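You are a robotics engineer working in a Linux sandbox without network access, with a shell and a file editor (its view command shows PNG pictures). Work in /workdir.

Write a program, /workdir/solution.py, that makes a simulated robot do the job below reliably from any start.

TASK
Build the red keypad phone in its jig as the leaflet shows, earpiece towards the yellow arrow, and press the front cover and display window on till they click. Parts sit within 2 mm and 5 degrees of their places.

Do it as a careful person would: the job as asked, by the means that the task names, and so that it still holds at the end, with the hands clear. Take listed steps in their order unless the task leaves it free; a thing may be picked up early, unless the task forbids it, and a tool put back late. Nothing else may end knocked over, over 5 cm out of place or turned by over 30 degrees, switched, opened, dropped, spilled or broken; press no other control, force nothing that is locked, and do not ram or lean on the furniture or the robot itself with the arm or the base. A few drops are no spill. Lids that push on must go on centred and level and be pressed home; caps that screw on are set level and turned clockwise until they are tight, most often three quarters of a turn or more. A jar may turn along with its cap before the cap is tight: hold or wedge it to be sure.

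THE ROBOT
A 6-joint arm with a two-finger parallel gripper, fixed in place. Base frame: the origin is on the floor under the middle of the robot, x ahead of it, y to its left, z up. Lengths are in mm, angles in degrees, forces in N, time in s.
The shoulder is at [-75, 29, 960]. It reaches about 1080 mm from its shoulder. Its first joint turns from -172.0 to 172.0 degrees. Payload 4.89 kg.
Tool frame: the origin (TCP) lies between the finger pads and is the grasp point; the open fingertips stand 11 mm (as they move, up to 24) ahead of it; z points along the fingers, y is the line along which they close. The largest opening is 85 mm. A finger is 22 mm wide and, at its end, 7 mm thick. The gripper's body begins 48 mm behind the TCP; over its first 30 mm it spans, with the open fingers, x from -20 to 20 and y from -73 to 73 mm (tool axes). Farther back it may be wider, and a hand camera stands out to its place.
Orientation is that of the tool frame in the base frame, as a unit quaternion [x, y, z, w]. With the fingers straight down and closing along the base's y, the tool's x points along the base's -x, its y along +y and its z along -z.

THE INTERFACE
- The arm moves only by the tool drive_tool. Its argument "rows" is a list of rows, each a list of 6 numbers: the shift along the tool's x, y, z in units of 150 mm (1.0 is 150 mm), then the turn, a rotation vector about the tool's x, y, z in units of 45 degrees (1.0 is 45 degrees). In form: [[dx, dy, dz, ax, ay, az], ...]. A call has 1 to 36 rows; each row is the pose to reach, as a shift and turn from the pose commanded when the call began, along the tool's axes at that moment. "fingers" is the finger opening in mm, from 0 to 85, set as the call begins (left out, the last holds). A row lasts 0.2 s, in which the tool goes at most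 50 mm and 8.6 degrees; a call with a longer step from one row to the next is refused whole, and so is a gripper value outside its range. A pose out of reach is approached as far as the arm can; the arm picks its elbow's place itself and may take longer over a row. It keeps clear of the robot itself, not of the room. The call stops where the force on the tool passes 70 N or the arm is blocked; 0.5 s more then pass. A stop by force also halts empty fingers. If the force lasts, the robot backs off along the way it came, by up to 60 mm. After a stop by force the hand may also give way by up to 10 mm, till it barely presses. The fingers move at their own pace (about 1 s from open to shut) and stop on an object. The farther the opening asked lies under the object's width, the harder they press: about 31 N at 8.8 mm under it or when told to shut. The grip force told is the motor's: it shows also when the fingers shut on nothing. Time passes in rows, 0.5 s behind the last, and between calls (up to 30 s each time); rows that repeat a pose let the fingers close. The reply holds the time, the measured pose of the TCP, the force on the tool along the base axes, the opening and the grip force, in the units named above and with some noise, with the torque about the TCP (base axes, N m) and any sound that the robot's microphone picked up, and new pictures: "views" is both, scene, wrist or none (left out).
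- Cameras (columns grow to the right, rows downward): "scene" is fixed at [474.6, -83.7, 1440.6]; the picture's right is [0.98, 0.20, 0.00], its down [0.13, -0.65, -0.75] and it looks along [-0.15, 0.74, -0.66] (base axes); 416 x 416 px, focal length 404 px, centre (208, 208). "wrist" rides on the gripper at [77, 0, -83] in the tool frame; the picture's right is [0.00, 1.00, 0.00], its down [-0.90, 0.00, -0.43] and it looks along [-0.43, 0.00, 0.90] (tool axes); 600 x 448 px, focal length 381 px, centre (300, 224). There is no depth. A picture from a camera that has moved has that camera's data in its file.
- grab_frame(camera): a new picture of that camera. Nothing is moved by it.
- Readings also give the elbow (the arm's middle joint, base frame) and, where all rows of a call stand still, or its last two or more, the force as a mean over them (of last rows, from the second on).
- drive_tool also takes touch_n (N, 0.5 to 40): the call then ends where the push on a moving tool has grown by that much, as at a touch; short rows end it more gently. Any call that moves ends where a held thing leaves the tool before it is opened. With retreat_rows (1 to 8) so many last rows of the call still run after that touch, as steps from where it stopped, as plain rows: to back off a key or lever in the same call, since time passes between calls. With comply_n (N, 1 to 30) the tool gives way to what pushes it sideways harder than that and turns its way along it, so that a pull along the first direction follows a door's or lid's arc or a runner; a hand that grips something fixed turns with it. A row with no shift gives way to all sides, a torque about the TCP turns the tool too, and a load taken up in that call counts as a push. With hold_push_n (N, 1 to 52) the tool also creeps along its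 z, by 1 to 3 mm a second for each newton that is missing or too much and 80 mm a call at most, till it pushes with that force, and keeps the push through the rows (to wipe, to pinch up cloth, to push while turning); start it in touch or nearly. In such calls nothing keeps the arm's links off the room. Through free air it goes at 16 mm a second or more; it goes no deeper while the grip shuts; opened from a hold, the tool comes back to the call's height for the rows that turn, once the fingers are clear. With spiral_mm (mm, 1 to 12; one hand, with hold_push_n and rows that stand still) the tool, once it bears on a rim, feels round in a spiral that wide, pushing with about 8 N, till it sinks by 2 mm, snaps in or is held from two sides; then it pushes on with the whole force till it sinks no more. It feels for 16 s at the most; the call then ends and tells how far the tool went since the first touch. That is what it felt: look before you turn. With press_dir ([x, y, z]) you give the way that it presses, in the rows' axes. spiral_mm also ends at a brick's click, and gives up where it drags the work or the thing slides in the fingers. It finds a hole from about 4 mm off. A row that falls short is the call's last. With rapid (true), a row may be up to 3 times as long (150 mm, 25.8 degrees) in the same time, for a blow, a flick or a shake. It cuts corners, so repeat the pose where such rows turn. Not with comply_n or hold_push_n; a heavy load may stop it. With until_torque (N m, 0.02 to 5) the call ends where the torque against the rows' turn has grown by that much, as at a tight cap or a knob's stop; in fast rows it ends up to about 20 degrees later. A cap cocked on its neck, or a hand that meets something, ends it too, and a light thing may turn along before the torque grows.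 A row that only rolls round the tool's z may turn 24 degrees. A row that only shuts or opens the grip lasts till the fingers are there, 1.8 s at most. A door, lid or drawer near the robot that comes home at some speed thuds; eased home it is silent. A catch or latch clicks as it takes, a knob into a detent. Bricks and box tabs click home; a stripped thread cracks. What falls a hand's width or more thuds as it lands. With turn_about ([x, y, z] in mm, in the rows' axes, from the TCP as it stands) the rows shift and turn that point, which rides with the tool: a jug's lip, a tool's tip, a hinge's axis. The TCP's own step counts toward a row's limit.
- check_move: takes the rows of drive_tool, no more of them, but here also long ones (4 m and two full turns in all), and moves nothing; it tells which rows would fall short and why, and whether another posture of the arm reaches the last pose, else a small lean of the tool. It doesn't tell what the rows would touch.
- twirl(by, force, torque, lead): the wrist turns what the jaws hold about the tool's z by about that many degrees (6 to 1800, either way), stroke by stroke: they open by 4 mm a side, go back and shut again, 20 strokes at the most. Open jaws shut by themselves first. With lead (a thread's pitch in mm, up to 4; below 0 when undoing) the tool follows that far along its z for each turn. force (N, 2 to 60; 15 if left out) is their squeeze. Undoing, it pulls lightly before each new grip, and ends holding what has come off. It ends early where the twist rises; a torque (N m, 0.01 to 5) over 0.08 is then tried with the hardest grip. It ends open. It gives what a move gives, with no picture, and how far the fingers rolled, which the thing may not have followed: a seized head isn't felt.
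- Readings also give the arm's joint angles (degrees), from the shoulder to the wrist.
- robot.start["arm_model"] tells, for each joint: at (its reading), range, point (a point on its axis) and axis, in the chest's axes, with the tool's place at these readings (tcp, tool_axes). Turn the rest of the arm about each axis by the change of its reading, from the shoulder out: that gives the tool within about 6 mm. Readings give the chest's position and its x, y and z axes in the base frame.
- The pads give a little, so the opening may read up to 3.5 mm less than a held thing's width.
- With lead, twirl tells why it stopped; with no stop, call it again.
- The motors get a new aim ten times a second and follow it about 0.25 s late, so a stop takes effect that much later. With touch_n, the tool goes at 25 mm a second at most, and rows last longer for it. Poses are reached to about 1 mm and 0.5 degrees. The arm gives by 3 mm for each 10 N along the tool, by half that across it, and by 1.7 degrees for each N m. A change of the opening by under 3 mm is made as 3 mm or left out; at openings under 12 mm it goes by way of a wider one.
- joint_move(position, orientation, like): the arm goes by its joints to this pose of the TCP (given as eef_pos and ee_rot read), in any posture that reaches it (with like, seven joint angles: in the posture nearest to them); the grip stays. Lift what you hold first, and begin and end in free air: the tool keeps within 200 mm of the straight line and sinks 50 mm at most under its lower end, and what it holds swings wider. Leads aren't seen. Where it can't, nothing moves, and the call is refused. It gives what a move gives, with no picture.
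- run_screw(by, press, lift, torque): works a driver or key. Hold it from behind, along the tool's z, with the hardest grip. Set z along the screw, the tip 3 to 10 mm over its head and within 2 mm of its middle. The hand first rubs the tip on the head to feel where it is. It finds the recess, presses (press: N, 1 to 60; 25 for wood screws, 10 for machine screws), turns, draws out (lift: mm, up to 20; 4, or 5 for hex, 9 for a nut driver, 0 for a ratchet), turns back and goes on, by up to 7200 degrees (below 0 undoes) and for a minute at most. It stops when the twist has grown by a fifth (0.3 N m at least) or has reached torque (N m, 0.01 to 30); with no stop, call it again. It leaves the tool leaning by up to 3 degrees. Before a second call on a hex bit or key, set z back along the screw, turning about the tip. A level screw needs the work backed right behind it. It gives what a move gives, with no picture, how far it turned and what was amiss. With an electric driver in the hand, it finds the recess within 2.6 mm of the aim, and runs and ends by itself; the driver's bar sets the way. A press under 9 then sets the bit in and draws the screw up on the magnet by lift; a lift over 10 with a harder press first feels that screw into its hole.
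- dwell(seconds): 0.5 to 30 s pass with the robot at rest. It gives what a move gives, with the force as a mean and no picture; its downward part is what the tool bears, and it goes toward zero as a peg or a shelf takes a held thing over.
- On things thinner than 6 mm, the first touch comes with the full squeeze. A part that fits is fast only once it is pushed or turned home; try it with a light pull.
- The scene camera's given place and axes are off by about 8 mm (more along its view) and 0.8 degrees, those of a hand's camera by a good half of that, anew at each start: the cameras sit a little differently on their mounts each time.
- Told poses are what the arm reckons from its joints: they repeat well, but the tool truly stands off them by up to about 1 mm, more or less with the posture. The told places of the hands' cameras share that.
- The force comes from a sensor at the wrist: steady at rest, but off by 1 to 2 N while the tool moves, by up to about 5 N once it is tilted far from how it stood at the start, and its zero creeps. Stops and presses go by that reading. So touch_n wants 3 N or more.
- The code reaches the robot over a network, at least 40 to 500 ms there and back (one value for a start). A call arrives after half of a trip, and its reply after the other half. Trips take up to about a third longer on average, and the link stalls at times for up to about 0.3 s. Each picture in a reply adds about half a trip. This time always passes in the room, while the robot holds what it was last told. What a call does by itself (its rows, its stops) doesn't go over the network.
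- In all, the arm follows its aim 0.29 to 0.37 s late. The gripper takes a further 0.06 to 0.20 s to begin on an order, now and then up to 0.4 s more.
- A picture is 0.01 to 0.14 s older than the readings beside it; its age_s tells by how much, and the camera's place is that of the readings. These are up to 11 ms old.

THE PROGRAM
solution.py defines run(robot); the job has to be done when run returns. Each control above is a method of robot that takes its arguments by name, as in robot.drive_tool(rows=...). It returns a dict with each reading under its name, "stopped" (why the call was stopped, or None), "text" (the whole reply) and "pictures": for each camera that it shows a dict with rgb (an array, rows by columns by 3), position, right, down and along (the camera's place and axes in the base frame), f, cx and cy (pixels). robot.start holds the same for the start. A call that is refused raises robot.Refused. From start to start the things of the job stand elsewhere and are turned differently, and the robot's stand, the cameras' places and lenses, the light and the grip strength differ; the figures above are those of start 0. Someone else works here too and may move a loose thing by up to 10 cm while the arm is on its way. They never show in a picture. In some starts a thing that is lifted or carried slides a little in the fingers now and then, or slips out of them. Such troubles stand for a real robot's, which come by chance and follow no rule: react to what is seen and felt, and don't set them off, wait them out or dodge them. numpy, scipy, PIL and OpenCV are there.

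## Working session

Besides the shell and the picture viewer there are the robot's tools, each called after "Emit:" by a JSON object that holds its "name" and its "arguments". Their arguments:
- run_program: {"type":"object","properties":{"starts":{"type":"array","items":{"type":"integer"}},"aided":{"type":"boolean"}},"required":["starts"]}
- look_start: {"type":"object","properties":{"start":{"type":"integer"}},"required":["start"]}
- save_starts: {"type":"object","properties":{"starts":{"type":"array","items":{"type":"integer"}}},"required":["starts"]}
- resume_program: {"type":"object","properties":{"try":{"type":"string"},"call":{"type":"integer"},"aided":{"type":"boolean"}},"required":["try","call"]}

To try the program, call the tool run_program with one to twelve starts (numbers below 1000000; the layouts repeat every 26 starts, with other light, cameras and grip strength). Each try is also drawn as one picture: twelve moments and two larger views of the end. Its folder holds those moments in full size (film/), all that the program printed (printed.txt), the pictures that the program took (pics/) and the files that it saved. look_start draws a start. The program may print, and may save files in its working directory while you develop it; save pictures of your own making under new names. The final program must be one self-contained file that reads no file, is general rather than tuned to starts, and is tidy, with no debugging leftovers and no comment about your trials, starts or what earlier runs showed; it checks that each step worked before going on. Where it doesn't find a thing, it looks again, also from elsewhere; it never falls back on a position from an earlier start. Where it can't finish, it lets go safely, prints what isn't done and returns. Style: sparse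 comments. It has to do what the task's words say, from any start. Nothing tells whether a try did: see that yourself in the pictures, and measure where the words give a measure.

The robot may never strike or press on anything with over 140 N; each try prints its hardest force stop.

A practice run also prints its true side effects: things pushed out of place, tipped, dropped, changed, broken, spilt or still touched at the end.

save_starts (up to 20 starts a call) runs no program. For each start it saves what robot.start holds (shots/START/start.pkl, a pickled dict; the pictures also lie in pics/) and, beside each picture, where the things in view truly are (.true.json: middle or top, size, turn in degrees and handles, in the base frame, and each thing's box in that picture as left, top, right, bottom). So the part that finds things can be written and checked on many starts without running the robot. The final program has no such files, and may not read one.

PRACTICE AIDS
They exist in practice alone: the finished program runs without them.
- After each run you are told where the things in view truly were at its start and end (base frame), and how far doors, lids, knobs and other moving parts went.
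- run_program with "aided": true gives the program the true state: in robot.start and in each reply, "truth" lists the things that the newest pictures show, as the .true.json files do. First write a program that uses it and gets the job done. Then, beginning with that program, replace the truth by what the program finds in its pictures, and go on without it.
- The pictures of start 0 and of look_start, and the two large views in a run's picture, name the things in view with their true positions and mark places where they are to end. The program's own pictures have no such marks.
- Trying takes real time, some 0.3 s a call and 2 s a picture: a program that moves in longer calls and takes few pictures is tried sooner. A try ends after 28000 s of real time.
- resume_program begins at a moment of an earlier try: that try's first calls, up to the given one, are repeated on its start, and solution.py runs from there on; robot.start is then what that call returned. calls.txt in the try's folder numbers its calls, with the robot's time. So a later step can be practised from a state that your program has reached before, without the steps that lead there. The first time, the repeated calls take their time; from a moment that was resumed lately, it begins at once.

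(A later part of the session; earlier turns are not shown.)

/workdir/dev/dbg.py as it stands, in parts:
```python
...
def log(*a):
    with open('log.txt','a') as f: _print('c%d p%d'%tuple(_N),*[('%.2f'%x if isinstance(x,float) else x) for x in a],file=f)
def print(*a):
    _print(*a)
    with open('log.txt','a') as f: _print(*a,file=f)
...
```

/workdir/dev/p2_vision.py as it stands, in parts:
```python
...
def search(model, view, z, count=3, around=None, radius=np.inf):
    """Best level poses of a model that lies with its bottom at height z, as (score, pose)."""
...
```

View /tmp/a.png

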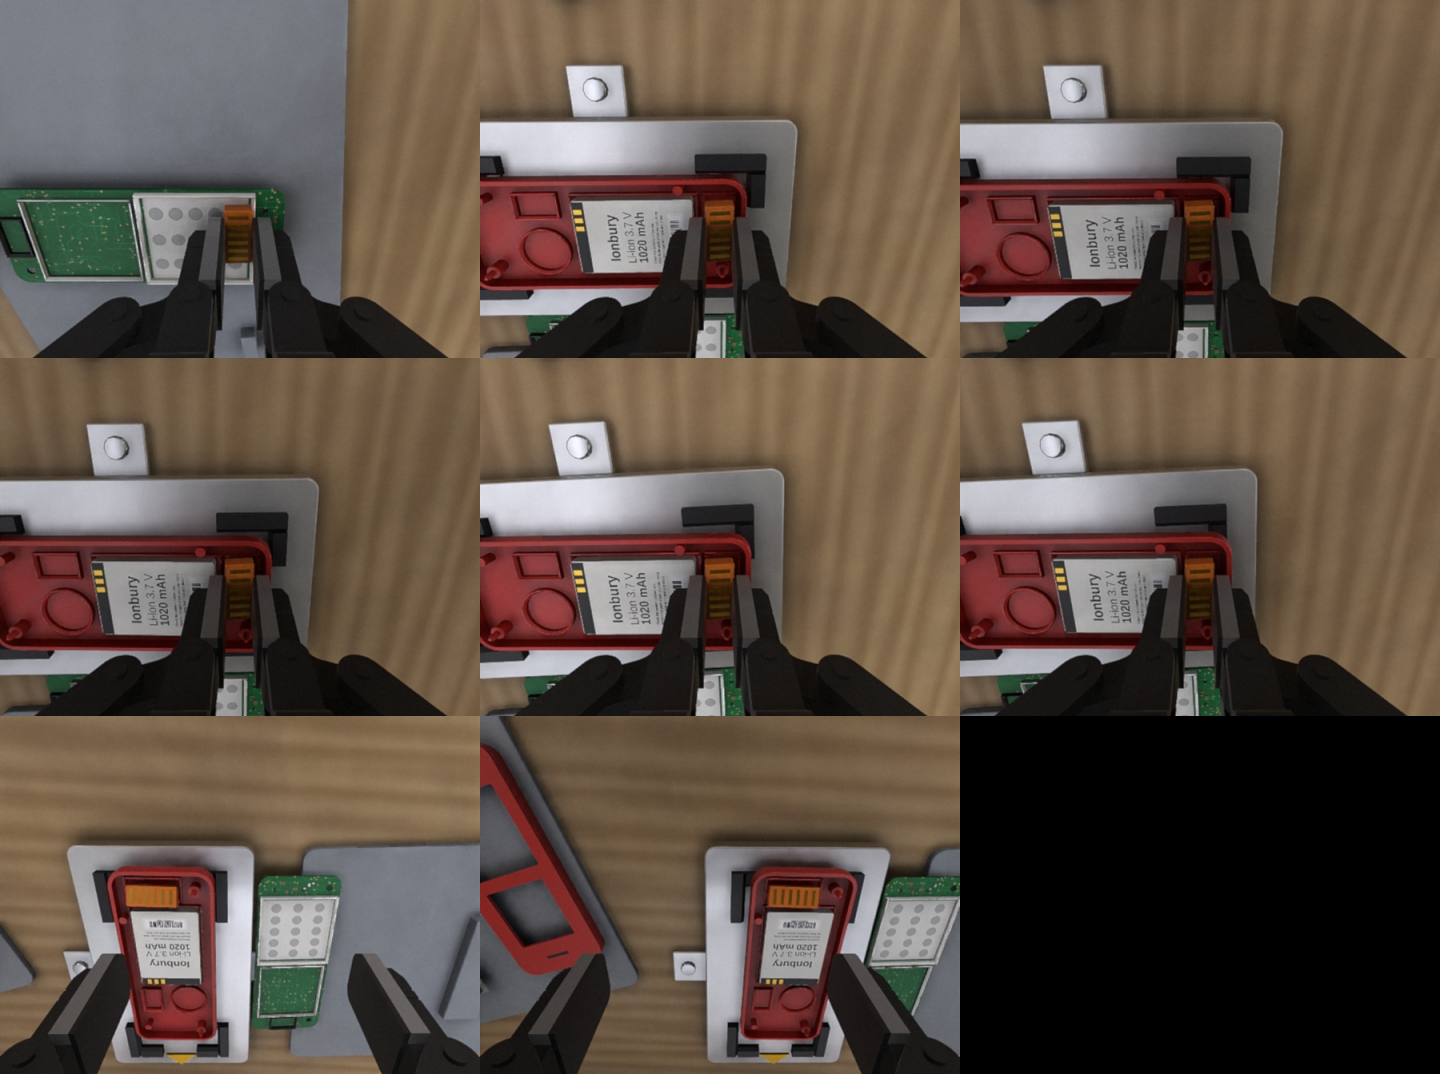

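```bash
cd /workdir; cat > dev/t30.py <<'E'
import glob,re
import numpy as np
rows=[]
for f in sorted(glob.glob('runs/*/log.txt')):
    run=f.split('/')[1]
    if int(run[:3])<22: continue
    L=open(f).read().split('\n')
    span=None;part=''
    for i,l in enumerate(L):
        if '==' in l: part=l.split('==')[1].strip()
        m=re.search(r'grasp \[.*\] yaw (\S+) (\S+) (\S+) (True|False)',l)
        if m: span=float(m.group(2));fin=m.group(4);lean=m.group(3)
        m=re.search(r'gripped (\S+) (\S+)',l)
        if m and span:
            rows.append((float(m.group(1))-span,run,l.split()[0],part,span,fin,lean,m.group(2)))
d=np.array([r[0] for r in rows])
print(len(d),np.percentile(d,[0,1,5,50,95,98,99,100]))
for r in sorted(rows,reverse=True)[:45]: print('%.2f'%r[0],*r[1:])
E
python3 dev/t30.py
```

```text
618 [-2.9   -1.566 -0.5    0.     0.3    0.4    0.5    1.5  ]
1.50 041_start45 c170 aerial block 25.8 False 0 20.20
1.20 053_start66 c197 aerial block 11.0 True 0 10.30
0.70 042_start46 c377 earpiece 15.8 False 8 17.30
0.60 039_start28 c536 key mat 38.8 True 0 7.10
0.60 039_start35 c521 earpiece 15.8 False 0 18.20
0.50 042_start50 c198 aerial block 11.0 True 0 18.90
0.50 042_start49 c531 key mat 38.8 True 0 14.20
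0.50 042_start49 c510 key mat 38.8 True 2 14.10
0.50 041_start41 c467 earpiece 15.8 False 0 20.30
0.50 041_start39 c55 back shell 54.0 True 4 20.10
0.50 039_start35 c583 key mat 38.8 True 0 9.80
0.50 039_start29 c393 key mat 38.8 True 0 10.10
0.40 053_start68 c579 key mat 38.8 True 0 8.10
0.40 053_start68 c564 key mat 40.8 False 0 7.90
0.40 053_start68 c547 key mat 38.8 True 0 9.60
0.40 042_start51 c557 key mat 38.8 True -2 7.80
0.40 042_start36 c504 key mat 38.8 True 0 9.40
0.40 041_start44 c605 key mat 38.8 True 0 7.20
0.40 041_start42 c631 key mat 38.8 True 0 7.20
0.40 053_start70 c341 shaker motor 8.8 False 0 23.70
0.40 053_start68 c176 aerial block 10.8 False 0 18.40
0.40 041_start41 c145 aerial block 10.8 False 0 21.90
0.40 039_start35 c56 back shell 54.0 True 0 20.00
0.30 041_start41 c528 key mat 38.8 True 0 11.30
0.30 039_start33 c568 key mat 38.8 True 0 15.90
0.30 039_start33 c553 key mat 38.8 True 0 13.00
0.30 042_start49 c330 shaker motor 15.8 True 52 18.10
0.30 042_start49 c315 shaker motor 15.8 True 52 19.00
0.30 042_start49 c300 shaker motor 15.8 True 52 17.80
0.30 042_start49 c285 shaker motor 15.8 False 4 18.00
0.30 042_start46 c129 aerial block 11.0 True 0 19.40
0.30 041_start45 c202 aerial block 25.8 True 52 20.60
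0.30 041_start45 c187 aerial block 25.8 True 52 20.80
0.30 041_start45 c142 aerial block 11.0 True 0 20.50
0.30 041_start43 c434 earpiece 15.8 True 52 17.40
0.30 041_start39 c144 aerial block 11.0 True 0 19.40
0.30 039_start28 c232 aerial block 11.0 True 0 17.10
0.30 039_start28 c199 aerial block 11.0 True 0 17.20
0.30 039_start33 c354 shaker motor 5.4 False 0 42.70
0.30 039_start30 c288 shaker motor 5.4 False 0 31.50
0.30 041_start42 c543 display 40.0 False 0 17.20
0.20 041_start42 c95 battery 52.0 True 2 17.10
0.20 041_start42 c80 battery 52.0 True 0 16.90
0.20 041_start41 c613 display window 42.0 False 4 18.60
0.20 039_start28 c624 display window 40.0 True -2 17.40
```

```bash
cd /workdir; sed -n 1,410p dev/p1_models.py
```

```text
"""Builds the keypad phone in its jig, guided by the wrist camera."""
from collections import namedtuple
from itertools import product

import cv2
import numpy as np
from scipy.optimize import least_squares
from scipy.spatial.transform import Rotation

# ---------------------------------------------------------------- geometry


def frame(x=0.0, y=0.0, z=0.0, yaw=0.0):
    return rigid((x, y, z), (0, 0, yaw))


def rigid(shift=(0, 0, 0), turn=(0, 0, 0)):
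    pose = np.eye(4)
    pose[:3, :3] = Rotation.from_rotvec(turn, degrees=True).as_matrix()
    pose[:3, 3] = shift
    return pose


def inverse(pose):
    out = np.eye(4)
    out[:3, :3] = pose[:3, :3].T
    out[:3, 3] = -pose[:3, :3].T @ pose[:3, 3]
    return out


def place(pose, points):
    return np.asarray(points, float) @ pose[:3, :3].T + pose[:3, 3]


def shifted(pose, shift):
    return rigid(shift) @ pose


def twist(pose):
    """Shift (mm) and rotation vector (degrees) of a pose."""
    return np.r_[pose[:3, 3], Rotation.from_matrix(pose[:3, :3]).as_rotvec(degrees=True)]


def adjoint(pose):
    """Carries a small twist from a pose's own axes to its parent's."""
    axes = pose[:3, :3]
    return np.block([[axes, np.radians(np.cross(pose[:3, 3], axes.T).T)], [np.zeros((3, 3)), axes]])


def yaw_of(pose):
    return np.degrees(np.arctan2(pose[1, 0], pose[0, 0]))


def tilt_of(pose):
    return np.degrees(np.arccos(np.clip(pose[2, 2], -1, 1)))


def wrap(angle):
    return (angle + 180.0) % 360.0 - 180.0


def norm(vector):
    return float(np.linalg.norm(vector))


def rect(width, length, x=0.0, y=0.0, radius=0.0):
    points = []
    for k, (sx, sy) in enumerate(((1, 1), (-1, 1), (-1, -1), (1, -1))):
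        for a in np.radians(90 * k + np.linspace(0, 90, 6 if radius else 1)):
            points.append((x + sx * (width / 2 - radius) + radius * np.cos(a),
                           y + sy * (length / 2 - radius) + radius * np.sin(a)))
    return np.array(points)


def disc(radius, x=0.0, y=0.0, sides=24):
    a = np.linspace(0, 2 * np.pi, sides, endpoint=False)
    return np.c_[x + radius * np.cos(a), y + radius * np.sin(a)]


# ------------------------------------------------------------------ models

COLOURS = dict(red=(170, 50, 48), green=(48, 120, 66), orange=(205, 105, 36), blue=(48, 88, 165),
               yellow=(215, 165, 45), white=(215, 213, 212), silver=(165, 162, 158), dark=(48, 48, 50),
               glass=(50, 53, 58), gold=(200, 163, 72))
BRIGHTNESS = dict(white=(150, 255), silver=(115, 255), dark=(0, 75), glass=(0, 135), gold=(40, 255))


class Model:
    """A thing as edges, convex blocks and coloured patches; origin mid-bottom, y to the earpiece."""

    def __init__(self, name, size, period=360, roll=None):
        self.name, self.size, self.period, self.roll = name, np.array(size, float), period, roll
        self.ends, self.steps, self.upper, self.rims, self.blocks, self.patches = [], [], [], [], [], []

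    def piece(self, start, end, step=(0, 0, 0), upper=True, rim=False):
        """step is the change of colour from the right of the edge to its left, where it is known."""
        cuts = np.linspace(start, end, int(np.ceil(norm(np.subtract(end, start)) / (2.5 + self.size.max() / 40))) + 1)
        for ends in zip(cuts, cuts[1:]):
            self.ends.append(ends)
            self.steps.append(np.array(step) / max(norm(step), 1e-9))
            self.upper.append(upper)
            self.rims.append(rim)

    def edge(self, outline, z, step=(0, 0, 0), upper=True, closed=True, rim=False):
        corners = np.c_[outline, np.full(len(outline), z)]
        for start, end in list(zip(corners, np.roll(corners, -1, 0)))[:None if closed else -1]:
            self.piece(start, end, step, upper, rim)

    def wall(self, outline, low, high, step):
        """A side coloured like its top: it shows its foot where it faces the camera, else its rim."""
        self.edge(outline, low, step, upper=False)
        self.edge(outline, high, step, rim=True)

    def block(self, outline, low, high):
        side = np.roll(outline, -1, 0) - outline
        out = np.c_[side[:, 1], -side[:, 0]] / np.linalg.norm(side, axis=1, keepdims=True)
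        normals = np.r_[np.c_[out, np.zeros(len(out))], [[0, 0, 1], [0, 0, -1]]]
        self.blocks.append((normals, np.r_[(out * outline).sum(1), high, -low]))

    def patch(self, outline, z, colour, on=None):
        self.patches.append((outline, z, colour))
        if on:
            self.edge(outline, z, np.subtract(COLOURS[colour], COLOURS[on]))

    def body(self, outline, low, high, colour, bevel=0.0):
        self.block(outline, low + bevel, high - bevel)
        self.patch(outline, high, colour)
        self.edge(outline, high - bevel)
        self.edge(outline, low + bevel, upper=False)

    def fence(self, width, length, x, y, low, high, thick):
        for s in (-1, 1):
            self.block(rect(thick, length, x + s * (width - thick) / 2, y), low, high)
            self.block(rect(width, thick, x, y + s * (length - thick) / 2), low, high)

    def finish(self):
        self.ends, self.steps, self.upper, self.rims = map(np.array, (self.ends, self.steps, self.upper, self.rims))
        scale = 4
        half = np.ceil(self.size[:2] / 2 + 2)
        index = np.full((2 * scale * half[::-1]).astype(int), 255, np.uint8)
        for k, (outline, _, colour) in enumerate(self.patches):
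            cv2.fillPoly(index, [np.round((outline + half) * scale).astype(np.int32)], k if colour else 255)
        spots, self.tints = [], []
        for tint in COLOURS:
            mask = np.isin(index, [k for k, p in enumerate(self.patches) if p[2] == tint])
            rows, cols = np.nonzero(cv2.erode(mask.astype(np.uint8), np.ones((3, 3))))
            count = min(len(rows), int(np.clip(len(rows) ** 0.5 / 5, 4, 30)))
            for i in np.random.default_rng(0).choice(len(rows), count, replace=False):
                spots.append((cols[i] / scale - half[0], rows[i] / scale - half[1],
                              self.patches[index[rows[i], cols[i]]][1]))
                self.tints.append(tint)
        self.spots = np.array(spots)
        return self


ARROW = np.array([(-11, 72.5), (11, 72.5), (0, 82.5)])


def jig_model():
    m = Model('jig', (99, 169, 4))
    m.block(rect(99, 169), -12, -0.55)
    m.patch(rect(99, 169, radius=6), 0, 'white')
    m.edge(rect(99.3, 169.3, radius=6), -0.55)
    darker = np.subtract(COLOURS['dark'], COLOURS['white'])
    for sx in (-1, 1):
        m.block(rect(22, 24, sx * 60.5), -12, -9)
        m.block(disc(5, sx * 61.5, 0, 8), -9, -6)
        for sy in (-1, 1):
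            for w, l, x, y in ((8, 30, 31.5, 56.5), (15.3, 8, 19.85, 67.5)):
                m.block(rect(w - 0.4, l - 0.4, sx * x, sy * y), 0, 2.5)
                m.patch(rect(w, l, sx * x, sy * y), 2, 'dark')
            m.block(rect(5.6, 29.8, sx * 32.6, sy * 56.5), 0, 4.7)
            m.block(rect(17.6, 5.6, sx * 21, sy * 68.6), 0, 4.7)
            for z, line in ((0, ((35.4, 71.3), (12.2, 71.3), (12.2, 63.6), (27.6, 63.6), (27.6, 41.6),
                                 (35.4, 41.6), (35.4, 71.3))),
                            (4.7, ((29.8, 41.6), (35.4, 41.6), (35.4, 71.4), (12.2, 71.4), (12.2, 65.8)))):
                m.edge((np.array(line) * (sx, sy))[::sx * sy], z, darker, closed=False, rim=z > 0)
    m.patch(ARROW, 1.5, 'yellow')
    return m.finish()


def shell_model():
    m = Model('back shell', (54, 126, 8))
    m.patch(rect(54, 126, radius=9), 4, 'red')
    m.edge(rect(53.9, 125.9, radius=9), 7.7)
    m.edge(rect(53.7, 125.8, radius=9), 0.25, upper=False)
    m.edge(rect(49.7, 121.7, radius=6.85), 7.9, (-1, -0.3, -0.3))
    m.block(rect(53.6, 125.7, radius=9), 0, 2)
    m.fence(53.6, 125.7, 0, 0, 0, 7.7, 1.95)
    for w, l, x, y in ((36, 52, 0, -14), (26, 11, 5, -51), (9, 16, 14, 29)):
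        m.fence(w + 3.7, l + 3.7, x, y, 2, 4.7, 1.5)
        m.edge(rect(w + 3.7, l + 3.7, x, y), 4.7)
    m.edge(disc(11.85, -9, 29), 4.7)
    m.block(disc(11.85, -9, 29, 12), 2, 4.4)
    for r, x, y in ((2, 18, 50), (2, 22.2, -34), (3, -17, 52), (3, -17, -52)):
        m.block(disc(r, x, y, 8), 2, 8)
        m.edge(disc(r, x, y, 10), 8, (1, 0.3, 0.3))
    for y in (-52, 52):
        m.block(disc(1.4, -17, y, 6), 8, 13)
    return m.finish()


def battery_model():
    m = Model('battery', (36, 52, 5.4))
    m.body(rect(36, 51.7, 0, -0.15), 0, 5.4, 'white', 0.1)
    m.patch(rect(34.8, 4.7, 0, 23.3), 5.4, 'dark')
    m.edge(np.array([(-17, 20.6), (3, 20.6)]), 5.4, (-1, -1, -1), closed=False)
    for x in (5, 9, 13):
        m.patch(rect(2.4, 4, x, 23.4), 5.4, None)
        m.patch(rect(1.5, 2.8, x, 23.4), 5.4, 'gold')
    return m.finish()


def aerial_model():
    m = Model('aerial block', (26, 11, 5.4), 180)
    m.body(rect(25.8, 11), 0, 5.5, 'orange', 0.3)
    for x in range(-10, 11, 4):
        m.patch(rect(1.7, 8, x), 5.55, None)
        m.edge(rect(1.7, 8, x), 5.55)
    return m.finish()


def speaker_model():
    m = Model('loudspeaker', (20, 20, 5.4), 0)
    m.block(disc(10), 0, 5.4)
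    m.edge(disc(10), 0, upper=False)
    m.patch(disc(9.3), 5.5, 'silver', 'dark')
    m.patch(disc(7.6), 5.5, 'dark', 'silver')
    return m.finish()


def motor_model():
    m = Model('shaker motor', (9, 16, 5.4), 180)
    m.body(rect(8.9, 15.8), 0, 5.5, 'blue', 0.3)
    m.patch(rect(4.8, 10), 5.55, 'silver', 'blue')
    return m.finish()


def board_model():
    m = Model('circuit board', (48, 119, 4))
    m.body(rect(48, 119, radius=6), 0, 1.5, 'green')
    m.patch(rect(45.7, 47.7, 0, -23.5), 2.5, 'white')
    for w, l, x, y, tint in ((42, 44, 0, -23.5, 'white'), (38, 40, 0, 23.5, 'silver'), (15.6, 8, 2.1, 52.4, 'dark')):
        m.fence(w + 3.7, l + 3.7, x, y, 1.5, 4, 1.5)
        m.wall(rect(w + 3.7, l + 3.7, x, y), 1.5, 4, np.subtract(COLOURS[tint], COLOURS['green']))
    m.patch(rect(19.3, 11.7, 2.1, 52.4), 4, None)
    for row in range(5):
        for x in (-13, 0, 13):
            m.edge(disc(3.05, x, -39.4 + 8.05 * row, 8), 1.6, (-1, -1, -1))
    return m.finish()


def display_model():
    m = Model('display', (38, 40, 4))
    m.body(rect(37.8, 39.9), 0, 4, 'silver', 0.05)
    m.patch(rect(34.9, 33.2, 0, 2.05), 4.15, 'glass', 'silver')
    m.patch(rect(23.9, 3.9, 0, -17.55), 4.15, 'orange', 'silver')
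    return m.finish()


def earpiece_model():
    m = Model('earpiece', (16, 8, 4), 180)
    m.body(rect(15.5, 7.8), 0, 4, 'silver', 0.15)
    m.patch(rect(11.9, 3.95), 4.25, 'dark', 'silver')
    return m.finish()


def keys_model():
    m = Model('key mat', (42, 44, 7.6))
    m.block(rect(41.4, 43.6), 0, 1.8)
    m.edge(rect(41.7, 43.8), 1.8)
    m.edge(rect(41.4, 43.8), 0, upper=False)
    m.block(rect(38.4, 40.4), 1.8, 7.2)
    m.edge(np.array([(-19.2, 13), (-19.2, -20.3), (19.2, -20.3), (19.2, 13)]), 1.8, (-1, -1, -1), False, False)
    for row in range(5):
        for x, top in ((-13.2, 'green'), (0, None), (13.2, 'red')):
            key = rect(12, 7.15, x, -16.7 + 8.35 * row)
            m.patch(key, 7.2, top if row == 4 else 'dark')
            if row == 4:
                m.edge(key[:2], 7.2, closed=False)
            else:
                m.patch(rect(5, 7, *key.mean(0)), 7.2, None)
            for side in np.flatnonzero((row < 4, x >= 0, row > 0, x <= 0)):
                m.edge(np.roll(key, -side, 0)[:2], 7.2, (1, 1, 1), closed=False)
    return m.finish()


def cover_model():
    m = Model('front cover', (54, 126, 8.7))
    m.patch(rect(54, 126, radius=9), 8.7, 'red')
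    m.edge(rect(54.1, 126.1, radius=9), 8.5)
    m.edge(rect(53.6, 125.8, radius=9), 0.2, upper=False)
    m.fence(53.6, 125.8, 0, 0, 0.2, 8.5, 2)
    for w, l, x, y in ((54, 21.2, 0, 52.4), (54, 7.5, 0, 1.4), (54, 18.4, 0, -53.8),
                       (6.9, 126, 23.55, 0), (6.9, 126, -23.55, 0)):
        m.block(rect(w, l, x, y), 7.1, 8.5)
    for opening in (rect(34.4, 36.6, 0, 23.5), rect(40.2, 42.2, 0, -23.5)):
        m.patch(opening, 8.7, None)
        m.edge(opening, 8.55)
        m.edge(opening, 7.1, upper=False)
    m.patch(rect(14, 2, 0, 52.4), 8.7, None)
    m.edge(rect(14, 2, 0, 52.4), 8.7, (-1, 0, 0))
    m.patch(rect(32, 8, 0, -53), 8.7, None)
    return m.finish()


def window_model():
    m = Model('display window', (40, 42, 3), 180)
    m.fence(40, 42, 0, 0, 1.6, 3, 3.5)
    m.patch(rect(40, 42, radius=1.5), 3, 'dark')
    m.patch(rect(33, 35), 3, None)
    m.edge(rect(40, 42, radius=1.5), 3)
    m.edge(rect(40, 42, radius=1.5), 1.6, upper=False)
    m.edge(rect(33, 34.9), 3.1)
    return m.finish()


def plain_model(part, colour, length, width, height, roll):
    """A small part without its markings, rolled about x."""
    outline = rect(length - 0.2, width - 0.2) if part.period else disc(length / 2)
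    m = Model(part.name, (length, width, height), 360 if roll % 90 else 180 if roll else part.period, roll)
    m.body(outline, 0, height, colour)
    for corner in outline if part.period else ():
        m.piece((*corner, 0), (*corner, height))
    m.finish()
    pose = rigid(turn=(roll, 0, 0)) @ frame(z=-height / 2)
    m.size = 2 * place(pose, m.ends).max((0, 1))
    pose[2, 3] += m.size[2] / 2
    m.ends, m.spots = place(pose, m.ends), place(pose, m.spots * (0.8, 0.6, 0.5))
    m.upper = m.ends[:, :, 2].mean(1) > 0.6 * m.size[2]
    normals, limits = m.blocks[0]
    normals, limits = normals @ pose[:3, :3].T, limits - normals @ inverse(pose)[:3, 3]
    m.blocks, up = [(normals, limits)], normals[:, 2] > 0.01
    m.spots[:, 2] += ((limits[up] - m.spots @ normals[up].T) / normals[up, 2]).min(1)
    return m


def overturned_models(part, colour):
    """The shapes that a small part shows on its back, on its side, on an edge and on its end."""
    length, width, height = part.size[:2].max(), part.size[:2].min(), part.size[2]
    shapes = [plain_model(part, colour, length, width, height, roll) for roll in (0, 90, 45)]
    return shapes + [plain_model(part, colour, width, height, length, 0)] if part.period else shapes


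def stand_model(part):
    m = Model('stand', part.size)
    m.block(rect(*0.6 * part.size[:2]), -7, 0)
    return m


def finger_reach(opening):
    """How far the fingertips stand ahead of the TCP; they swing on 57 mm links."""
    return np.sqrt(57.15 ** 2 - (opening / 2 - 5) ** 2) - 32.75


def finger_model(opening):
    m = Model('fingers', (22, 85, 60))
    tip = finger_reach(opening)
    for s in (-1, 1):
        m.block(rect(22.6, 7.6, 0, s * (opening / 2 + 3.5)), tip - 38, tip)
        m.block(rect(18, 13, 0, s * (opening / 2 + 9)), tip - 40, tip - 9)
        m.block(rect(30, 26, 0, s * (opening / 2 + 13)), tip - 70, tip - 33)
        m.block(rect(40, 60, 0, s * (opening / 2 + 42)), tip - 90, tip - 45)
    return m


def finger_points(span, play):
    """Points on the underside of fingers that stand so much wider than a part, in the tool's axes."""
    outer = (span + play) / 2 + 7
    outline = [(x, 0) for x in np.linspace(-11, 11, 13)] + list(product((-11, 11), (2, 4, 7, 10, 14)))
    points = [(x, y, up) for x, up in outline for y in np.linspace(span / 2 + 1.2, outer, 6)]
    points += [(x, outer + y, 9) for x in (-9, -3, 3, 9) for y in (3, 8)]
    return np.array([(x, side * y, finger_reach(span) - up) for x, y, up in points for side in (-1, 1)])


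class Relief:
    """The heights of things round a place, on a level grid with two cells to the millimetre."""

    def __init__(self, things, centre, reach, floor):
        self.corner = centre[:2] - reach
        steps = np.arange(0, 2 * reach, 0.5)
        self.grid = np.dstack(np.meshgrid(*(self.corner[:, None] + steps), floor))
        self.heights = self.grid[..., 2].astype(np.float32)
        for model, pose in things:
            points = place(inverse(pose), self.grid)
            for normals, limits in model.blocks:
                under = (points @ normals[:-2].T < limits[:-2]).all(-1)
                self.heights[under] = np.maximum(self.heights[under], pose[2, 3] + limits[-2])

    def lift(self, mask, height):
        """Raises the cells of a mask, without its specks and fringes, to a height."""
        mask = cv2.morphologyEx(mask.astype(np.uint8), cv2.MORPH_OPEN, np.ones((7, 7))) > 0
        self.heights[mask] = np.maximum(self.heights[mask], height)

    def cells(self, points):
        cells = np.round(2 * (points[..., :2] - self.corner)).astype(int).clip(0, len(self.heights) - 1)
        return cells[..., 1], cells[..., 0]

    def under(self, points, margin, values=None):
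        """The greatest height, or other value, within a margin of each point."""
        near = cv2.getStructuringElement(cv2.MORPH_ELLIPSE, (2 * round(2 * margin) + 1,) * 2)
        return cv2.dilate(self.heights if values is None else values, near)[self.cells(points)]

    def overlap(self, points, marks):
        """For each point, whether it lies on one of the marks, as a share of all the marks."""
        values = np.zeros_like(self.heights)
        values[self.cells(marks)] = 1 / len(marks)
        return self.under(points, 1.5, values)
```

```bash
cd /workdir; cat dev/p2_vision.py; cat dev/dbg.py; cat dev/x7.py; cat dev/x6.py; cat dev/multi.sh; cat dev/build.sh
```

```text
# ------------------------------------------------------------------ vision

CAMERA_ON_TOOL = rigid((76.9, 0, -83.1), (0, -25.47, 0)) @ frame(yaw=90)
Fit = namedtuple('Fit', 'pose support colour seen stiffness')
FREE = (30, 30, 30, 30, 30, 30)


class View:
    """A picture with its camera's pose; told is that pose before the mount's correction."""

    def __init__(self, picture, mount=np.eye(4), opening=None):
        axes = np.c_[picture['right'], picture['down'], picture['along']]
        self.told = rigid(picture['position'], Rotation.from_matrix(axes).as_rotvec(degrees=True))
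        self.camera = self.told @ mount
        self.tool = self.told @ inverse(CAMERA_ON_TOOL)
        self.fingers = [] if opening is None else [finger_model(opening)]
        self.rgb = picture['rgb'].astype(np.float32)
        self.f, self.centre = picture['f'], np.array([picture['cx'], picture['cy']]) - 0.5

    def project(self, points):
        local = place(inverse(self.camera), points)
        return self.f * local[..., :2] / np.maximum(local[..., 2:], 1.0) + self.centre

    def ground(self, pixels, z):
        rays = np.c_[(np.asarray(pixels) - self.centre) / self.f, np.ones(len(pixels))] @ self.camera[:3, :3].T
        return self.camera[:3, 3] + rays * (z - self.camera[2, 3]) / np.minimum(rays[:, 2:], -0.2)

    def sample(self, pixels, image=None, how=cv2.INTER_CUBIC):
        grid = pixels.reshape(-1, pixels.shape[-2], 2).astype(np.float32)
        out = cv2.remap(self.rgb if image is None else image, grid, None, how, borderMode=cv2.BORDER_REPLICATE)
        return out.reshape(*pixels.shape[:-1], -1)

    def smooth_colours(self, points):
        return self.sample(self.project(points), cv2.GaussianBlur(self.rgb, (0, 0), 1.5))

    def inside(self, pixels, margin=3):
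        return ((pixels > margin) & (pixels < np.array(self.rgb.shape[1::-1]) - 1 - margin)).all(-1)

    def visible(self, points, things):
        free = self.inside(self.project(points))
        for model, pose in things + [(fingers, self.tool) for fingers in self.fingers]:
            start = place(inverse(pose), points)
            ray = place(inverse(pose), self.camera[:3, 3]) - start
            for normals, limits in model.blocks:
                rate = ray @ normals.T
                rate[np.abs(rate) < 1e-9] = 1e-9
                cross = (limits - 0.04 - start @ normals.T) / rate
                enter = np.where(rate < 0, cross, 0).max(1).clip(0)
                free &= enter >= np.where(rate > 0, cross, 1).min(1)
        return free


def likeness(rgb, tint):
    """How well colours match a named one, from 0 to 1."""
    def hue(colour):
        log = np.log(np.maximum(colour, 0) + 10.0)
        return log[..., 0] - log[..., 1], log[..., 2] - log[..., 1]
    (a, b), (a0, b0) = hue(rgb), hue(np.array(COLOURS[tint], np.float32))
    light = rgb.mean(-1)
    amiss = np.log((light.clip(*BRIGHTNESS.get(tint, (45, 175))) + 25) / (light.clip(0) + 25))
    return np.exp(-0.5 * (((a - a0) ** 2 + (b - b0) ** 2) / (0.15 + 0.22 * np.hypot(a0, b0)) ** 2 + (amiss / 0.2) ** 2))


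def edge_field(rgb, blur):
    """Edge strength from 0 to 1 as a vector at twice the angle of the edge's normal."""
    image = cv2.GaussianBlur(np.sqrt(np.maximum(rgb, 0) + 8.0), (0, 0), blur)
    gx, gy = cv2.Sobel(image, -1, 1, 0, scale=0.125), cv2.Sobel(image, -1, 0, 1, scale=0.125)
    field = np.dstack([(gx * gx - gy * gy).sum(2), 2 * (gx * gy).sum(2)])
    return field / (np.linalg.norm(field, axis=2, keepdims=True) + (0.22 / blur) ** 2)


def search(model, view, z, count=3, around=None, radius=np.inf):
    """Best level poses of a model that lies with its bottom at height z, as (score, pose)."""
    top = z + model.ends[model.upper, 0, 2].mean()
    height = view.camera[2, 3] - top
    step = max(model.size.max() / 80, 0.5, 0.8 * height / view.f)
    rows, cols = view.rgb.shape[:2]
    corners = view.ground([(0, 0), (cols, 0), (0, rows), (cols, rows)], top)[:, :2]
    reach = norm(model.size[:2]) / 2
    middle = view.ground([view.centre], top)[0, :2] if around is None else np.asarray(around)[:2]
    radius = min(radius, 0.85 * height)
    low, high = np.maximum(corners.min(0), middle - radius), np.minimum(corners.max(0), middle + radius)
    if (high - low < 2 * step).any():
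        return []
    pad = int(reach / step) + 2
    xs, ys = (np.arange(-pad, int((b - a) / step) + pad) * step + a for a, b in zip(low, high))
    ground = np.dstack([*np.meshgrid(xs, ys), np.full((len(ys), len(xs)), top)])
    pixels = view.project(ground)
    source = cv2.GaussianBlur(view.rgb, (0, 0), max(0.3, 0.4 * step * view.f / height))
    flat = view.sample(pixels, source, cv2.INTER_LINEAR)
    coarse = ground[::4, ::4]
    seen = view.visible(coarse.reshape(-1, 3), []).reshape(coarse.shape[:2]).astype(np.uint8)
    seen = cv2.erode(np.kron(seen, np.ones((4, 4), np.uint8))[:len(ys), :len(xs)], np.ones((5, 5))) > 0
    field = edge_field(flat, 0.8)
    edges = [np.where(seen, cv2.dilate(field @ np.float32([np.cos(a), np.sin(a)]), np.ones((2, 2))), np.float32(0.3))
             for a in np.arange(12) * np.pi / 6]
    tints = {t: np.where(seen, likeness(flat, t), 0.3).astype(np.float32) for t in set(model.tints)}
    ends = model.ends[model.upper][:, :, :2]
    length = np.linalg.norm(ends[:, 1] - ends[:, 0], axis=1)
    ends = ends[np.searchsorted(np.cumsum(length), (np.arange(70) + 0.5) / 70 * length.sum())]
    bearing = np.degrees(np.arctan2(*(ends[:, 1] - ends[:, 0]).T[::-1])) + 90
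    turns = np.arange(0, model.period or 1, np.degrees(1.8 * step / reach))
    shape = (len(ys) - 2 * pad, len(xs) - 2 * pad)
    best, best_turn = np.zeros(shape, np.float32), np.zeros(shape, np.float32)

    def mean_at(maps, points, turn):
        total = np.zeros(shape, np.float32)
        for image, (i, j) in zip(maps, np.round(points @ frame(yaw=turn)[:2, :2].T / step).astype(int) + pad):
            total += image[j:j + shape[0], i:i + shape[1]]
        return total / len(points)

    for turn in turns:
        score = mean_at([edges[k] for k in np.round((bearing + turn) / 15).astype(int) % 12], ends.mean(1), turn)
        score *= mean_at([tints[t] for t in model.tints], model.spots[:, :2], turn)
        best_turn[score > best] = turn
        best = np.maximum(best, score)
    found = []
    for _ in range(count):
        j, i = np.unravel_index(best.argmax(), shape)
        found.append((float(best[j, i]), frame(xs[i + pad], ys[j + pad], z, best_turn[j, i])))
        cv2.circle(best, (int(i), int(j)), int(model.size[:2].min() / 2 / step), 0, -1)
    return found


def seek(model, view, heights, **where):
    found = [hit for z in heights for hit in search(model, view, z, 1, **where)]
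    return max(found, key=lambda hit: hit[0], default=(0.0, None))


def distinct(hits, apart):
    """The poses of the hits, best first, without those close to a better one."""
    poses = []
    for _, pose in sorted(hits, key=lambda hit: -hit[0]):
        if all(norm(pose[:2, 3] - other[:2, 3]) > apart for other in poses):
            poses.append(pose)
    return poses


def change_map(before, after, z):
    """How much each pixel differs from an earlier view from nearly the same pose, over a table at height z."""
    rows, cols = after.rgb.shape[:2]
    points = after.ground(np.dstack(np.meshgrid(np.arange(cols), np.arange(rows))).reshape(-1, 2), z)
    gaps = [np.sqrt(after.rgb + 8) - np.sqrt(old.clip(0) + 8)
            for old in (before.rgb, before.sample(before.project(points).reshape(rows, cols, 2)))]
    gaps = [np.linalg.norm(cv2.GaussianBlur(gap - np.median(gap, (0, 1)), (0, 0), 1.2), axis=2) for gap in gaps]
    return cv2.GaussianBlur(np.minimum(*gaps), (0, 0), 1.5)


def clear_edges(model, pose, view, others):
    """Which edge pieces a view shows, and a weight that is low where another edge runs close by."""
    ends = place(pose, model.ends)
    things = [(model, pose)] + others
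    faces = (np.cross(ends[:, 1] - ends[:, 0], pose[:3, 2]) * (view.camera[:3, 3] - ends[:, 0])).sum(1) > 0
    shown = np.flatnonzero(~(faces & model.rims) & view.visible(ends[:, 0] * 0.85 + ends[:, 1] * 0.15, things)
                           & view.visible(ends[:, 0] * 0.15 + ends[:, 1] * 0.85, things))
    pixels = view.project(ends[shown])
    run = pixels[:, 1] - pixels[:, 0]
    length = np.linalg.norm(run, axis=1) + 1e-9
    run /= length[:, None]
    gap = pixels.mean(1)[None] - pixels.mean(1)[:, None]
    along = np.abs((gap * run[:, None]).sum(2))
    across = np.abs(gap[..., 0] * run[:, None, 1] - gap[..., 1] * run[:, None, 0])
    close = (np.abs(run @ run.T) > 0.95) & (along < 0.55 * length[:, None]) & (across > 0.4) & (across < 2.5)
    return shown, np.minimum(length, 10) / 10 * np.where(close.any(1), 0.25, 1.0)


def measure(model, pose, view, shown, reach):
    """Per edge piece: how a twist of the pose moves it in the picture, and offsets and merits of edges nearby."""
    ends = place(pose, model.ends[shown])
    pixels = view.project(ends)
    run = pixels[:, 1] - pixels[:, 0]
    normal = np.c_[run[:, 1], -run[:, 0]] / (np.linalg.norm(run, axis=1, keepdims=True) + 1e-9)
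    offsets = np.arange(-reach - 1.5, reach + 1.6, 0.5)
    along = pixels[:, :1] + np.linspace(0.12, 0.88, 5)[:, None] * run[:, None]
    profile = view.sample(along[:, :, None] + offsets[:, None] * normal[:, None, None]).mean(1)
    slope = (profile[:, 3:-1] - profile[:, 1:-3]) * 0.5 + (profile[:, 4:] - profile[:, :-4]) * 0.25
    steps = model.steps[shown]
    contrast = np.where(steps.any(1)[:, None], (slope * steps[:, None]).sum(2), np.linalg.norm(slope, axis=2))
    left, mid, right = contrast[:, :-2], contrast[:, 1:-1], contrast[:, 2:]
    offsets = offsets[3:-3] + (0.25 * (right - left) / np.maximum(2 * mid - left - right, 1e-6)).clip(-0.3, 0.3)
    mid = np.where((mid > left) & (mid >= right) & (mid > 2.5), mid, 0)
    merit = mid / (mid + 6 + 0.15 * mid.max(1, keepdims=True))
    strongest = np.argsort(-merit, axis=1)[:, :2 + int(reach) // 2]
    points = ends.mean(1)
    local = place(inverse(view.camera), points)
    gradient = np.c_[normal, -(normal * local[:, :2]).sum(1) / local[:, 2]] * view.f / local[:, 2:]
    gradient = gradient @ view.camera[:3, :3].T
    rows = np.c_[gradient @ pose[:3, :3], np.radians(np.cross(points - pose[:3, 3], gradient)) @ pose[:3, :3]]
    return rows, np.take_along_axis(offsets, strongest, 1), np.take_along_axis(merit, strongest, 1)


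def settle(rows, offsets, merits, prior, pull, starts):
    """From each starting twist, matches pieces to edges and solves, in turn; gives the best twist and its support."""
    steps = starts
    outer = (rows[:, :, None] * rows[:, None]).reshape(-1, 36)
    for scale in (2.0, 1.5, 1.1, 0.8, 0.7, 0.7)[0 if len(starts) > 1 else 2:]:
        gaps = (offsets[None] - (steps @ rows.T)[..., None]).astype(np.float32)
        closeness = merits.astype(np.float32) * np.exp(-0.5 * (gaps / scale) ** 2)
        pick = closeness.argmax(2)[..., None]
        weight = np.take_along_axis(closeness, pick, 2)[..., 0] / 0.5 ** 2
        gap = np.take_along_axis(gaps, pick, 2)[..., 0]
        stiffness = (weight @ outer).reshape(-1, 6, 6) + np.diag(prior)
        steps = steps + np.linalg.solve(stiffness, ((weight * gap) @ rows + prior * (pull - steps))[..., None])[..., 0]
    best = np.argmax(weight.sum(1) * 0.7 ** 2 - 0.5 * (prior * (steps - pull) ** 2).sum(1))
    return steps[best], weight[best] * 0.5 ** 2, stiffness[best]


def fit(model, pose, views, slack, others=(), reach=2.0, anchor=None):
    """Lays a model's edges on those in the views, up to reach (mm) away; slack ties it to the anchor pose."""
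    anchor = pose if anchor is None else anchor
    slack = np.array(slack, float)
    scale = max(view.f / norm(view.camera[:3, 3] - pose[:3, 3]) for view in views)
    arm = np.radians(norm(model.size[:2]) / 2)
    spread = np.minimum(2 * slack, reach * np.array([1, 1, 1, 0.4 / arm, 0.4 / arm, 0.6 / arm]))
    random = np.random.default_rng(0)
    for share, tries in ((1, 250), (0.35, 30), (0, 1), (0, 1)):
        shown = [(view, *clear_edges(model, pose, view, list(others))) for view in views]
        shown = [entry for entry in shown if len(entry[1]) > 3]
        if not shown:
            return Fit(pose, 0.0, 0.0, 0.0, np.eye(6))
        pixels = round(2.5 + 1.2 * share * reach * scale)
        rows, offsets, merits = map(
            np.concatenate, zip(*[measure(model, pose, view, pieces, pixels) for view, pieces, _ in shown]))
        weight = np.concatenate([entry[2] for entry in shown])
        starts = random.uniform(-1, 1, (tries, 6)) * spread * share
        starts[0] = 0
        step, agreement, stiffness = settle(rows, offsets, merits * weight[:, None], slack ** -2,
                                            twist(inverse(pose) @ anchor), starts)
        pose = pose @ rigid(step[:3], step[3:])
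    seen = sum(model.upper[entry[1]].sum() for entry in shown) / model.upper.sum() / len(views)
    return Fit(pose, agreement.sum() / weight.sum(), colour_match(model, pose, views, others), seen, stiffness)


def colour_match(model, pose, views, others=()):
    """How well the model's colours show, from 0 to 1; the worst of them counts most."""
    spots, tints, scores = place(pose, model.spots), np.array(model.tints), {}
    for view in views:
        shown = view.visible(spots, list(others))
        colours = view.sample(view.project(spots)[None])[0]
        for tint in set(tints[shown]):
            scores.setdefault(tint, []).extend(likeness(colours[shown & (tints == tint)], tint))
    if not scores:
        return 0.0
    mean = np.concatenate(list(scores.values())).mean()
    return float(np.sqrt(mean * min((sum(each) + mean) / (len(each) + 1) for each in scores.values())))


def calibrate(sightings, height):
    """The wrist camera's offset from its told place and the pose of a level model at a known height."""
    first = sightings[0][1].pose
    measured = []
    for view, seen in sightings:
        to_camera = inverse(view.camera) @ seen.pose
        wobble = adjoint(inverse(to_camera))
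        spread = np.linalg.inv(seen.stiffness) + wobble @ np.diag((0.12 ** 2,) * 3 + (0.02 ** 2,) * 3) @ wobble.T
        measured.append((view.told, to_camera, np.linalg.cholesky(np.linalg.inv(spread)).T))

    def unpack(x):
        return rigid(x[:3], x[3:6]), frame(*first[:3, 3], yaw_of(first)) @ rigid(x[6:9], x[9:])

    def residuals(x):
        offset, where = unpack(x)
        return np.concatenate([scale @ twist(inverse(told @ offset @ to_camera) @ where)
                               for told, to_camera, scale in measured]
                              + [x[:3] / 6, x[3:6], x[9:11] / 0.1, [(where[2, 3] - height) / 0.1]])

    solution = least_squares(residuals, np.zeros(12), loss='soft_l1', f_scale=2.0)
    return *unpack(solution.x), float(np.sqrt(np.mean(solution.fun ** 2)))


import pickle as _pk, time as _time
np.set_printoptions(precision=2, suppress=True, linewidth=220)
def ps(p): return '[%7.2f %7.2f %7.2f | %5.2f %5.2f %7.2f]'%(*p[:3,3],np.degrees(np.arcsin(p[2,1])),-np.degrees(np.arcsin(p[2,0])),yaw_of(p))
def fs(f): return ps(f.pose)+' s%.2f c%.2f v%.2f'%f[1:4]
_N=[0,0]
_print=print
def log(*a):
    with open('log.txt','a') as f: _print('c%d p%d'%tuple(_N),*[('%.2f'%x if isinstance(x,float) else x) for x in a],file=f)
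def print(*a):
    _print(*a)
    with open('log.txt','a') as f: _print(*a,file=f)
def sounds(h): return [l for l in h.reading['text'].split('\n') if not l.startswith(('time_s','eef_pos','ee_rot','ft_force','torque','width','grip_force','joint','elbow','chest','mean force'))]
class _Count:
    def __init__(s,r): s._r=r; s.start=r.start; s.Refused=r.Refused; s.w=85
    def __getattr__(s,k):
        f=getattr(s._r,k)
        def g(**a):
            out=f(**a);_N[0]+=1
            s.w=out.get('width',s.w)
            if out.get('pictures'): _N[1]+=1; _W.append(s.w)
            t=[l for l in out['text'].split('\n') if 'sound' in l.lower() or 'heard' in l.lower()]
            if t: log('   SOUND',t)
            return out
        return g
_W=[]
_run=run
def run(robot):
    t=_time.process_time()
    try: _run(_Count(robot))
    finally:
        log('cpu',_time.process_time()-t); _pk.dump(_W,open('widths.pkl','wb'))

def dump(job,step):
    if job.robot.start['time_s']>0: return
    _pk.dump(dict(call=_N[0],mount=job.hand.mount,jig=job.jig,built={m.name:p for m,p in job.built.items()},aim=job.hand.aim,
        survey=[{k:(v.astype(np.uint8) if k=='rgb' else v) for k,v in x.__dict__.items() if k!='fingers'} for x in job.survey],
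        arm=job.robot.start['arm_model'],chest=job.robot.start['chest position'],reading={k:v for k,v in job.hand.reading.items() if k!='pictures'}),
        open('state%d.pkl'%[s.model.name for s in STEPS].index(step.model.name),'wb'))
def restore(robot,path):
    st=_pk.load(open(path,'rb'));robot=_Count(robot)
    robot.start={**st['reading'],**robot.start,'arm_model':st['arm'],'chest position':st['chest']}
    job=Job(robot);job.hand.mount=st['mount'];job.jig=st['jig'];job.hand.aim=st['aim'];job.hand.table=job.jig[2,3]+TABLE;job.hand.resync(1.5,.6)
    names={s.model.name:s.model for s in STEPS};job.built={names[k]:p for k,p in st['built'].items()}
    for d in st['survey']:
        v=View.__new__(View);v.__dict__.update(d);v.rgb=v.rgb.astype(np.float32);v.fingers=[finger_model(85)];job.survey.append(v)
    return job
_put = Job.put_in
_R = {}
def put(self, step):
    if 'rng' not in _R: _R['rng'] = np.random.default_rng(int(self.robot.start['pictures']['scene']['rgb'].astype(np.int64).sum()))
    rng = _R['rng']
    if step.model.name in _R or rng.random() > CHANCE.get(step.model.name, 0.45):
        _R[step.model.name] = 1
        return _put(self, step)
    _R[step.model.name] = 1
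    hand = self.hand
    seat, now = self.seat_of(step), hand.pose @ self.held
    way = (seat - now)[:3, 3] * (1, 1, 0)
    d = min(rng.uniform(0, 25) if rng.random() < 0.35 else rng.uniform(25, 130), norm(way))
    goal = shifted(now, way / max(norm(way), 1) * d + np.r_[rng.uniform(-6, 6, 2), 0])
    goal[2, 3] = self.jig[2, 3] + 22
    t = 500 / step.model.size.max()
    goal = goal @ rigid(turn=(*rng.uniform(-1, 1, 2) * min(t, 20), rng.uniform(-25, 25)))
    goal = hand.within_reach(goal @ inverse(self.held), goal[:3, 3]) @ self.held
    log('  DROP', twist(inverse(self.jig) @ goal))
    self.carry(goal)
    hand.holding = False
    hand.move(hand.aim, rest=1, fingers=hand.opening + 4)
    raise Slip('it slipped on purpose')
Job.put_in = put
CHANCE = {'aerial block': .8, 'loudspeaker': .8, 'shaker motor': .8, 'earpiece': .6, 'back shell': .3}
def go(job,k):
    import glob,json,re
    d='/workdir/runs/'+RUN
    p=[int(l.split()[1][1:]) for l in open(d+'/log.txt') if '== '+STEPS[k].model.name in l][0]
    fs_=sorted(glob.glob(d+'/pics/*_wrist.png'),key=lambda s:int(s.split('/')[-1].split('_')[0]))
    old=[]
    for f in fs_[p+1:p+(5 if int(RUN[:3])>41 else 4)]:
        j=json.load(open(f[:-4]+'.json'));j['rgb']=cv2.imread(f)[...,::-1];old.append(View(j,job.hand.mount,85))
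    l=[l for l in open(d+'/log.txt').read().split('== '+STEPS[k].model.name+'\n')[1].split('\n') if 'inspect' in l][0]
    job.origins={STEPS[k].model:frame(*map(float,l.split('[')[1].split('|')[0].split()))}
    real=job.guesses; job.hand.holding=False; job.hand.aim=job.hand.pose; job.hand.rise(30)
    where=level(job.hand.pose,job.jig[2,3])
    def first(model,afresh):
        job.guesses=real; job.last=where
        if model in OVERTURNED: job.before=old
        return real(model,afresh)
    job.guesses=first
    for step in STEPS[k:k+N]:
        try: job.fit_part(step)
        except Trouble as t: print('FAILED',t); return
    print('done')
N=1
#!/bin/bash
# dev/multi.sh exp.py RUN:STEP:CALL ...   one solution that serves several resumes (chosen by the robot's time)
cd /workdir
cat dev/p[1-9]_*.py dev/dbg.py $1 > solution.py; shift
python - "$@" >> solution.py <<'P'
import sys
c=[]
for a in sys.argv[1:]:
    r,k,n=a.split(':')
    t=[float(l.split()[1]) for l in open(f'/workdir/runs/{r}/calls.txt') if l.split()[0]==n][0]
    c.append((t,r,int(k)))
print(f'''def run(robot):
    global RUN
    _,r,k=min({c},key=lambda c:abs(c[0]-robot.start['time_s']))
    RUN=r;go(restore(robot,'/workdir/runs/%s/state%d.pkl'%(r,k)),k)''')
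P
tail -3 solution.py
#!/bin/bash
# dev/build.sh [final]
cd /workdir
if [ "$1" = final ]; then cat dev/p[1-9]_*.py | grep -v '  #D$' > solution.py; else cat dev/p[1-9]_*.py dev/dbg.py > solution.py; fi
python -m pyflakes solution.py 2>/dev/null; python -c "import ast;ast.parse(open('solution.py').read())"; wc -l solution.py
```

```bash
cd /workdir; cat > dev/t31.py <<'E'
import glob,re,collections
import numpy as np
D=collections.defaultdict(list);B=collections.defaultdict(list)
for f in sorted(glob.glob('runs/*/log.txt')):
    run=f.split('/')[1]
    if int(run[:3])<22: continue
    L=open(f).read().split('\n');part=''
    for i,l in enumerate(L):
        if '==' in l: part=l.split('==')[1].strip()
        if '  down' in l:
            for k in range(i+1,min(i+6,len(L))):
                m=re.search(r'held .* off \[(.*)\]',L[k])
                if m:
                    v=[float(x) for x in m.group(1).split()]
                    again=any('held' in x for x in L[k+1:k+4]) and not any('inspect' in x for x in L[k+1:k+3])
                    D[part].append((v[0],v[1],v[2],again,run,l.split()[0]));break
        m=re.search(r'base \[.*\] s(\S+) c(\S+) v(\S+)',l)
        if m and i+1<len(L) and 'inspect' in L[i+1]: B[part].append((float(m.group(1)),float(m.group(3)),run,l.split()[0]))
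for p,v in D.items():
    a=np.array([x[:3] for x in v]);print(p,len(v),'again',sum(x[3] for x in v),'z',np.percentile(a[:,2],[0,10,50,90,100]).round(1))
print([x for x in D['aerial block'] if x[3]])
for p,v in B.items():
    a=np.array([x[:2] for x in v]);print(p,len(v),np.percentile(a[:,0],[0,2,10,50,90]).round(2),np.percentile(a[:,1],[0,2,10,50]).round(2),[x for x in sorted(v) if x[2]!='053_start66'][:4])
E
python3 dev/t31.py
```

```text
back shell 39 again 0 z [-0.2 -0.1  0.   0.2  2.4]
battery 39 again 0 z [0.4 0.6 1.  1.6 1.9]
aerial block 40 again 3 z [2.5 3.8 4.4 4.8 7.1]
loudspeaker 35 again 0 z [3.  3.6 3.9 4.4 4.6]
shaker motor 35 again 0 z [0.1 0.2 0.6 1.3 1.6]
circuit board 34 again 0 z [-0.3 -0.   1.2  2.1  2.6]
display 29 again 1 z [0.9 1.6 2.1 2.5 2.9]
earpiece 30 again 0 z [0.8 0.9 1.5 2.  2.4]
key mat 35 again 5 z [-0.6 -0.2  0.3  1.7  2. ]
front cover 25 again 0 z [0.7 0.8 0.9 1.1 1.4]
display window 26 again 0 z [1.3 1.5 2.  2.4 2.6]
[(0.92, 0.05, 4.16, True, '041_start41', 'c187'), (-0.87, 0.02, 4.01, True, '042_start46', 'c135'), (-0.22, 1.11, 2.5, True, '053_start66', 'c203')]
battery 71 [0.49 0.52 0.57 0.66 0.7 ] [0.79 0.82 0.87 0.97] [(0.49, 0.86, '033_start40', 'c127'), (0.51, 0.89, '039_start35', 'c112'), (0.54, 0.99, '024_start3', 'c97'), (0.56, 0.89, '042_start50', 'c116')]
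aerial block 132 [0.07 0.14 0.27 0.63 0.7 ] [0.5  0.57 0.59 0.88] [(0.55, 0.88, '039_start30', 'c167'), (0.55, 0.93, '039_start35', 'c176'), (0.55, 0.93, '039_start35', 'c185'), (0.55, 0.93, '039_start35', 'c210')]
loudspeaker 97 [0.55 0.56 0.58 0.64 0.67] [0.61 0.62 0.63 0.8 ] [(0.55, 0.84, '024_start3', 'c270'), (0.56, 0.79, '039_start30', 'c241'), (0.56, 0.85, '042_start50', 'c271'), (0.57, 0.81, '039_start35', 'c319')]
shaker motor 175 [0.57 0.57 0.6  0.67 0.69] [0.45 0.65 0.67 0.83] [(0.57, 0.74, '039_start30', 'c279'), (0.57, 0.78, '039_start30', 'c334'), (0.57, 0.78, '053_start64', 'c266'), (0.57, 0.81, '024_start3', 'c339')]
circuit board 74 [0.38 0.42 0.57 0.68 0.72] [0.39 0.44 0.47 0.71] [(0.38, 0.93, '033_start40', 'c351'), (0.4, 0.96, '042_start51', 'c363'), (0.44, 0.94, '042_start52', 'c446'), (0.44, 0.96, '033_start34', 'c397')]
display 39 [0.57 0.6  0.63 0.68 0.71] [0.8  0.8  0.81 0.84] [(0.57, 0.82, '039_start30', 'c407'), (0.61, 0.84, '024_start3', 'c391'), (0.62, 0.83, '033_start40', 'c411'), (0.62, 0.84, '039_start30', 'c444')]
earpiece 133 [0.53 0.58 0.6  0.65 0.67] [0.25 0.4  0.43 0.74] [(0.53, 0.41, '039_start35', 'c491'), (0.58, 0.37, '039_start35', 'c509'), (0.58, 0.43, '037_start34', 'c109'), (0.58, 0.54, '039_start30', 'c472')]
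key mat 43 [0.37 0.41 0.51 0.67 0.72] [0.37 0.39 0.4  0.4 ] [(0.37, 0.78, '024_start3', 'c484'), (0.42, 0.84, '039_start35', 'c577'), (0.48, 0.77, '039_start33', 'c562'), (0.49, 0.78, '039_start28', 'c545')]
front cover 35 [0.26 0.29 0.39 0.55 0.64] [0.05 0.06 0.06 0.09] [(0.26, 0.2, '041_start43', 'c510'), (0.3, 0.19, '042_start46', 'c496'), (0.33, 0.09, '041_start43', 'c519'), (0.36, 0.2, '042_start46', 'c487')]
display window 38 [0.54 0.55 0.58 0.64 0.68] [0.6  0.63 0.65 0.78] [(0.54, 0.83, '053_start64', 'c480'), (0.55, 0.83, '024_start3', 'c563'), (0.55, 0.88, '024_start3', 'c572'), (0.58, 0.65, '053_start64', 'c499')]
```

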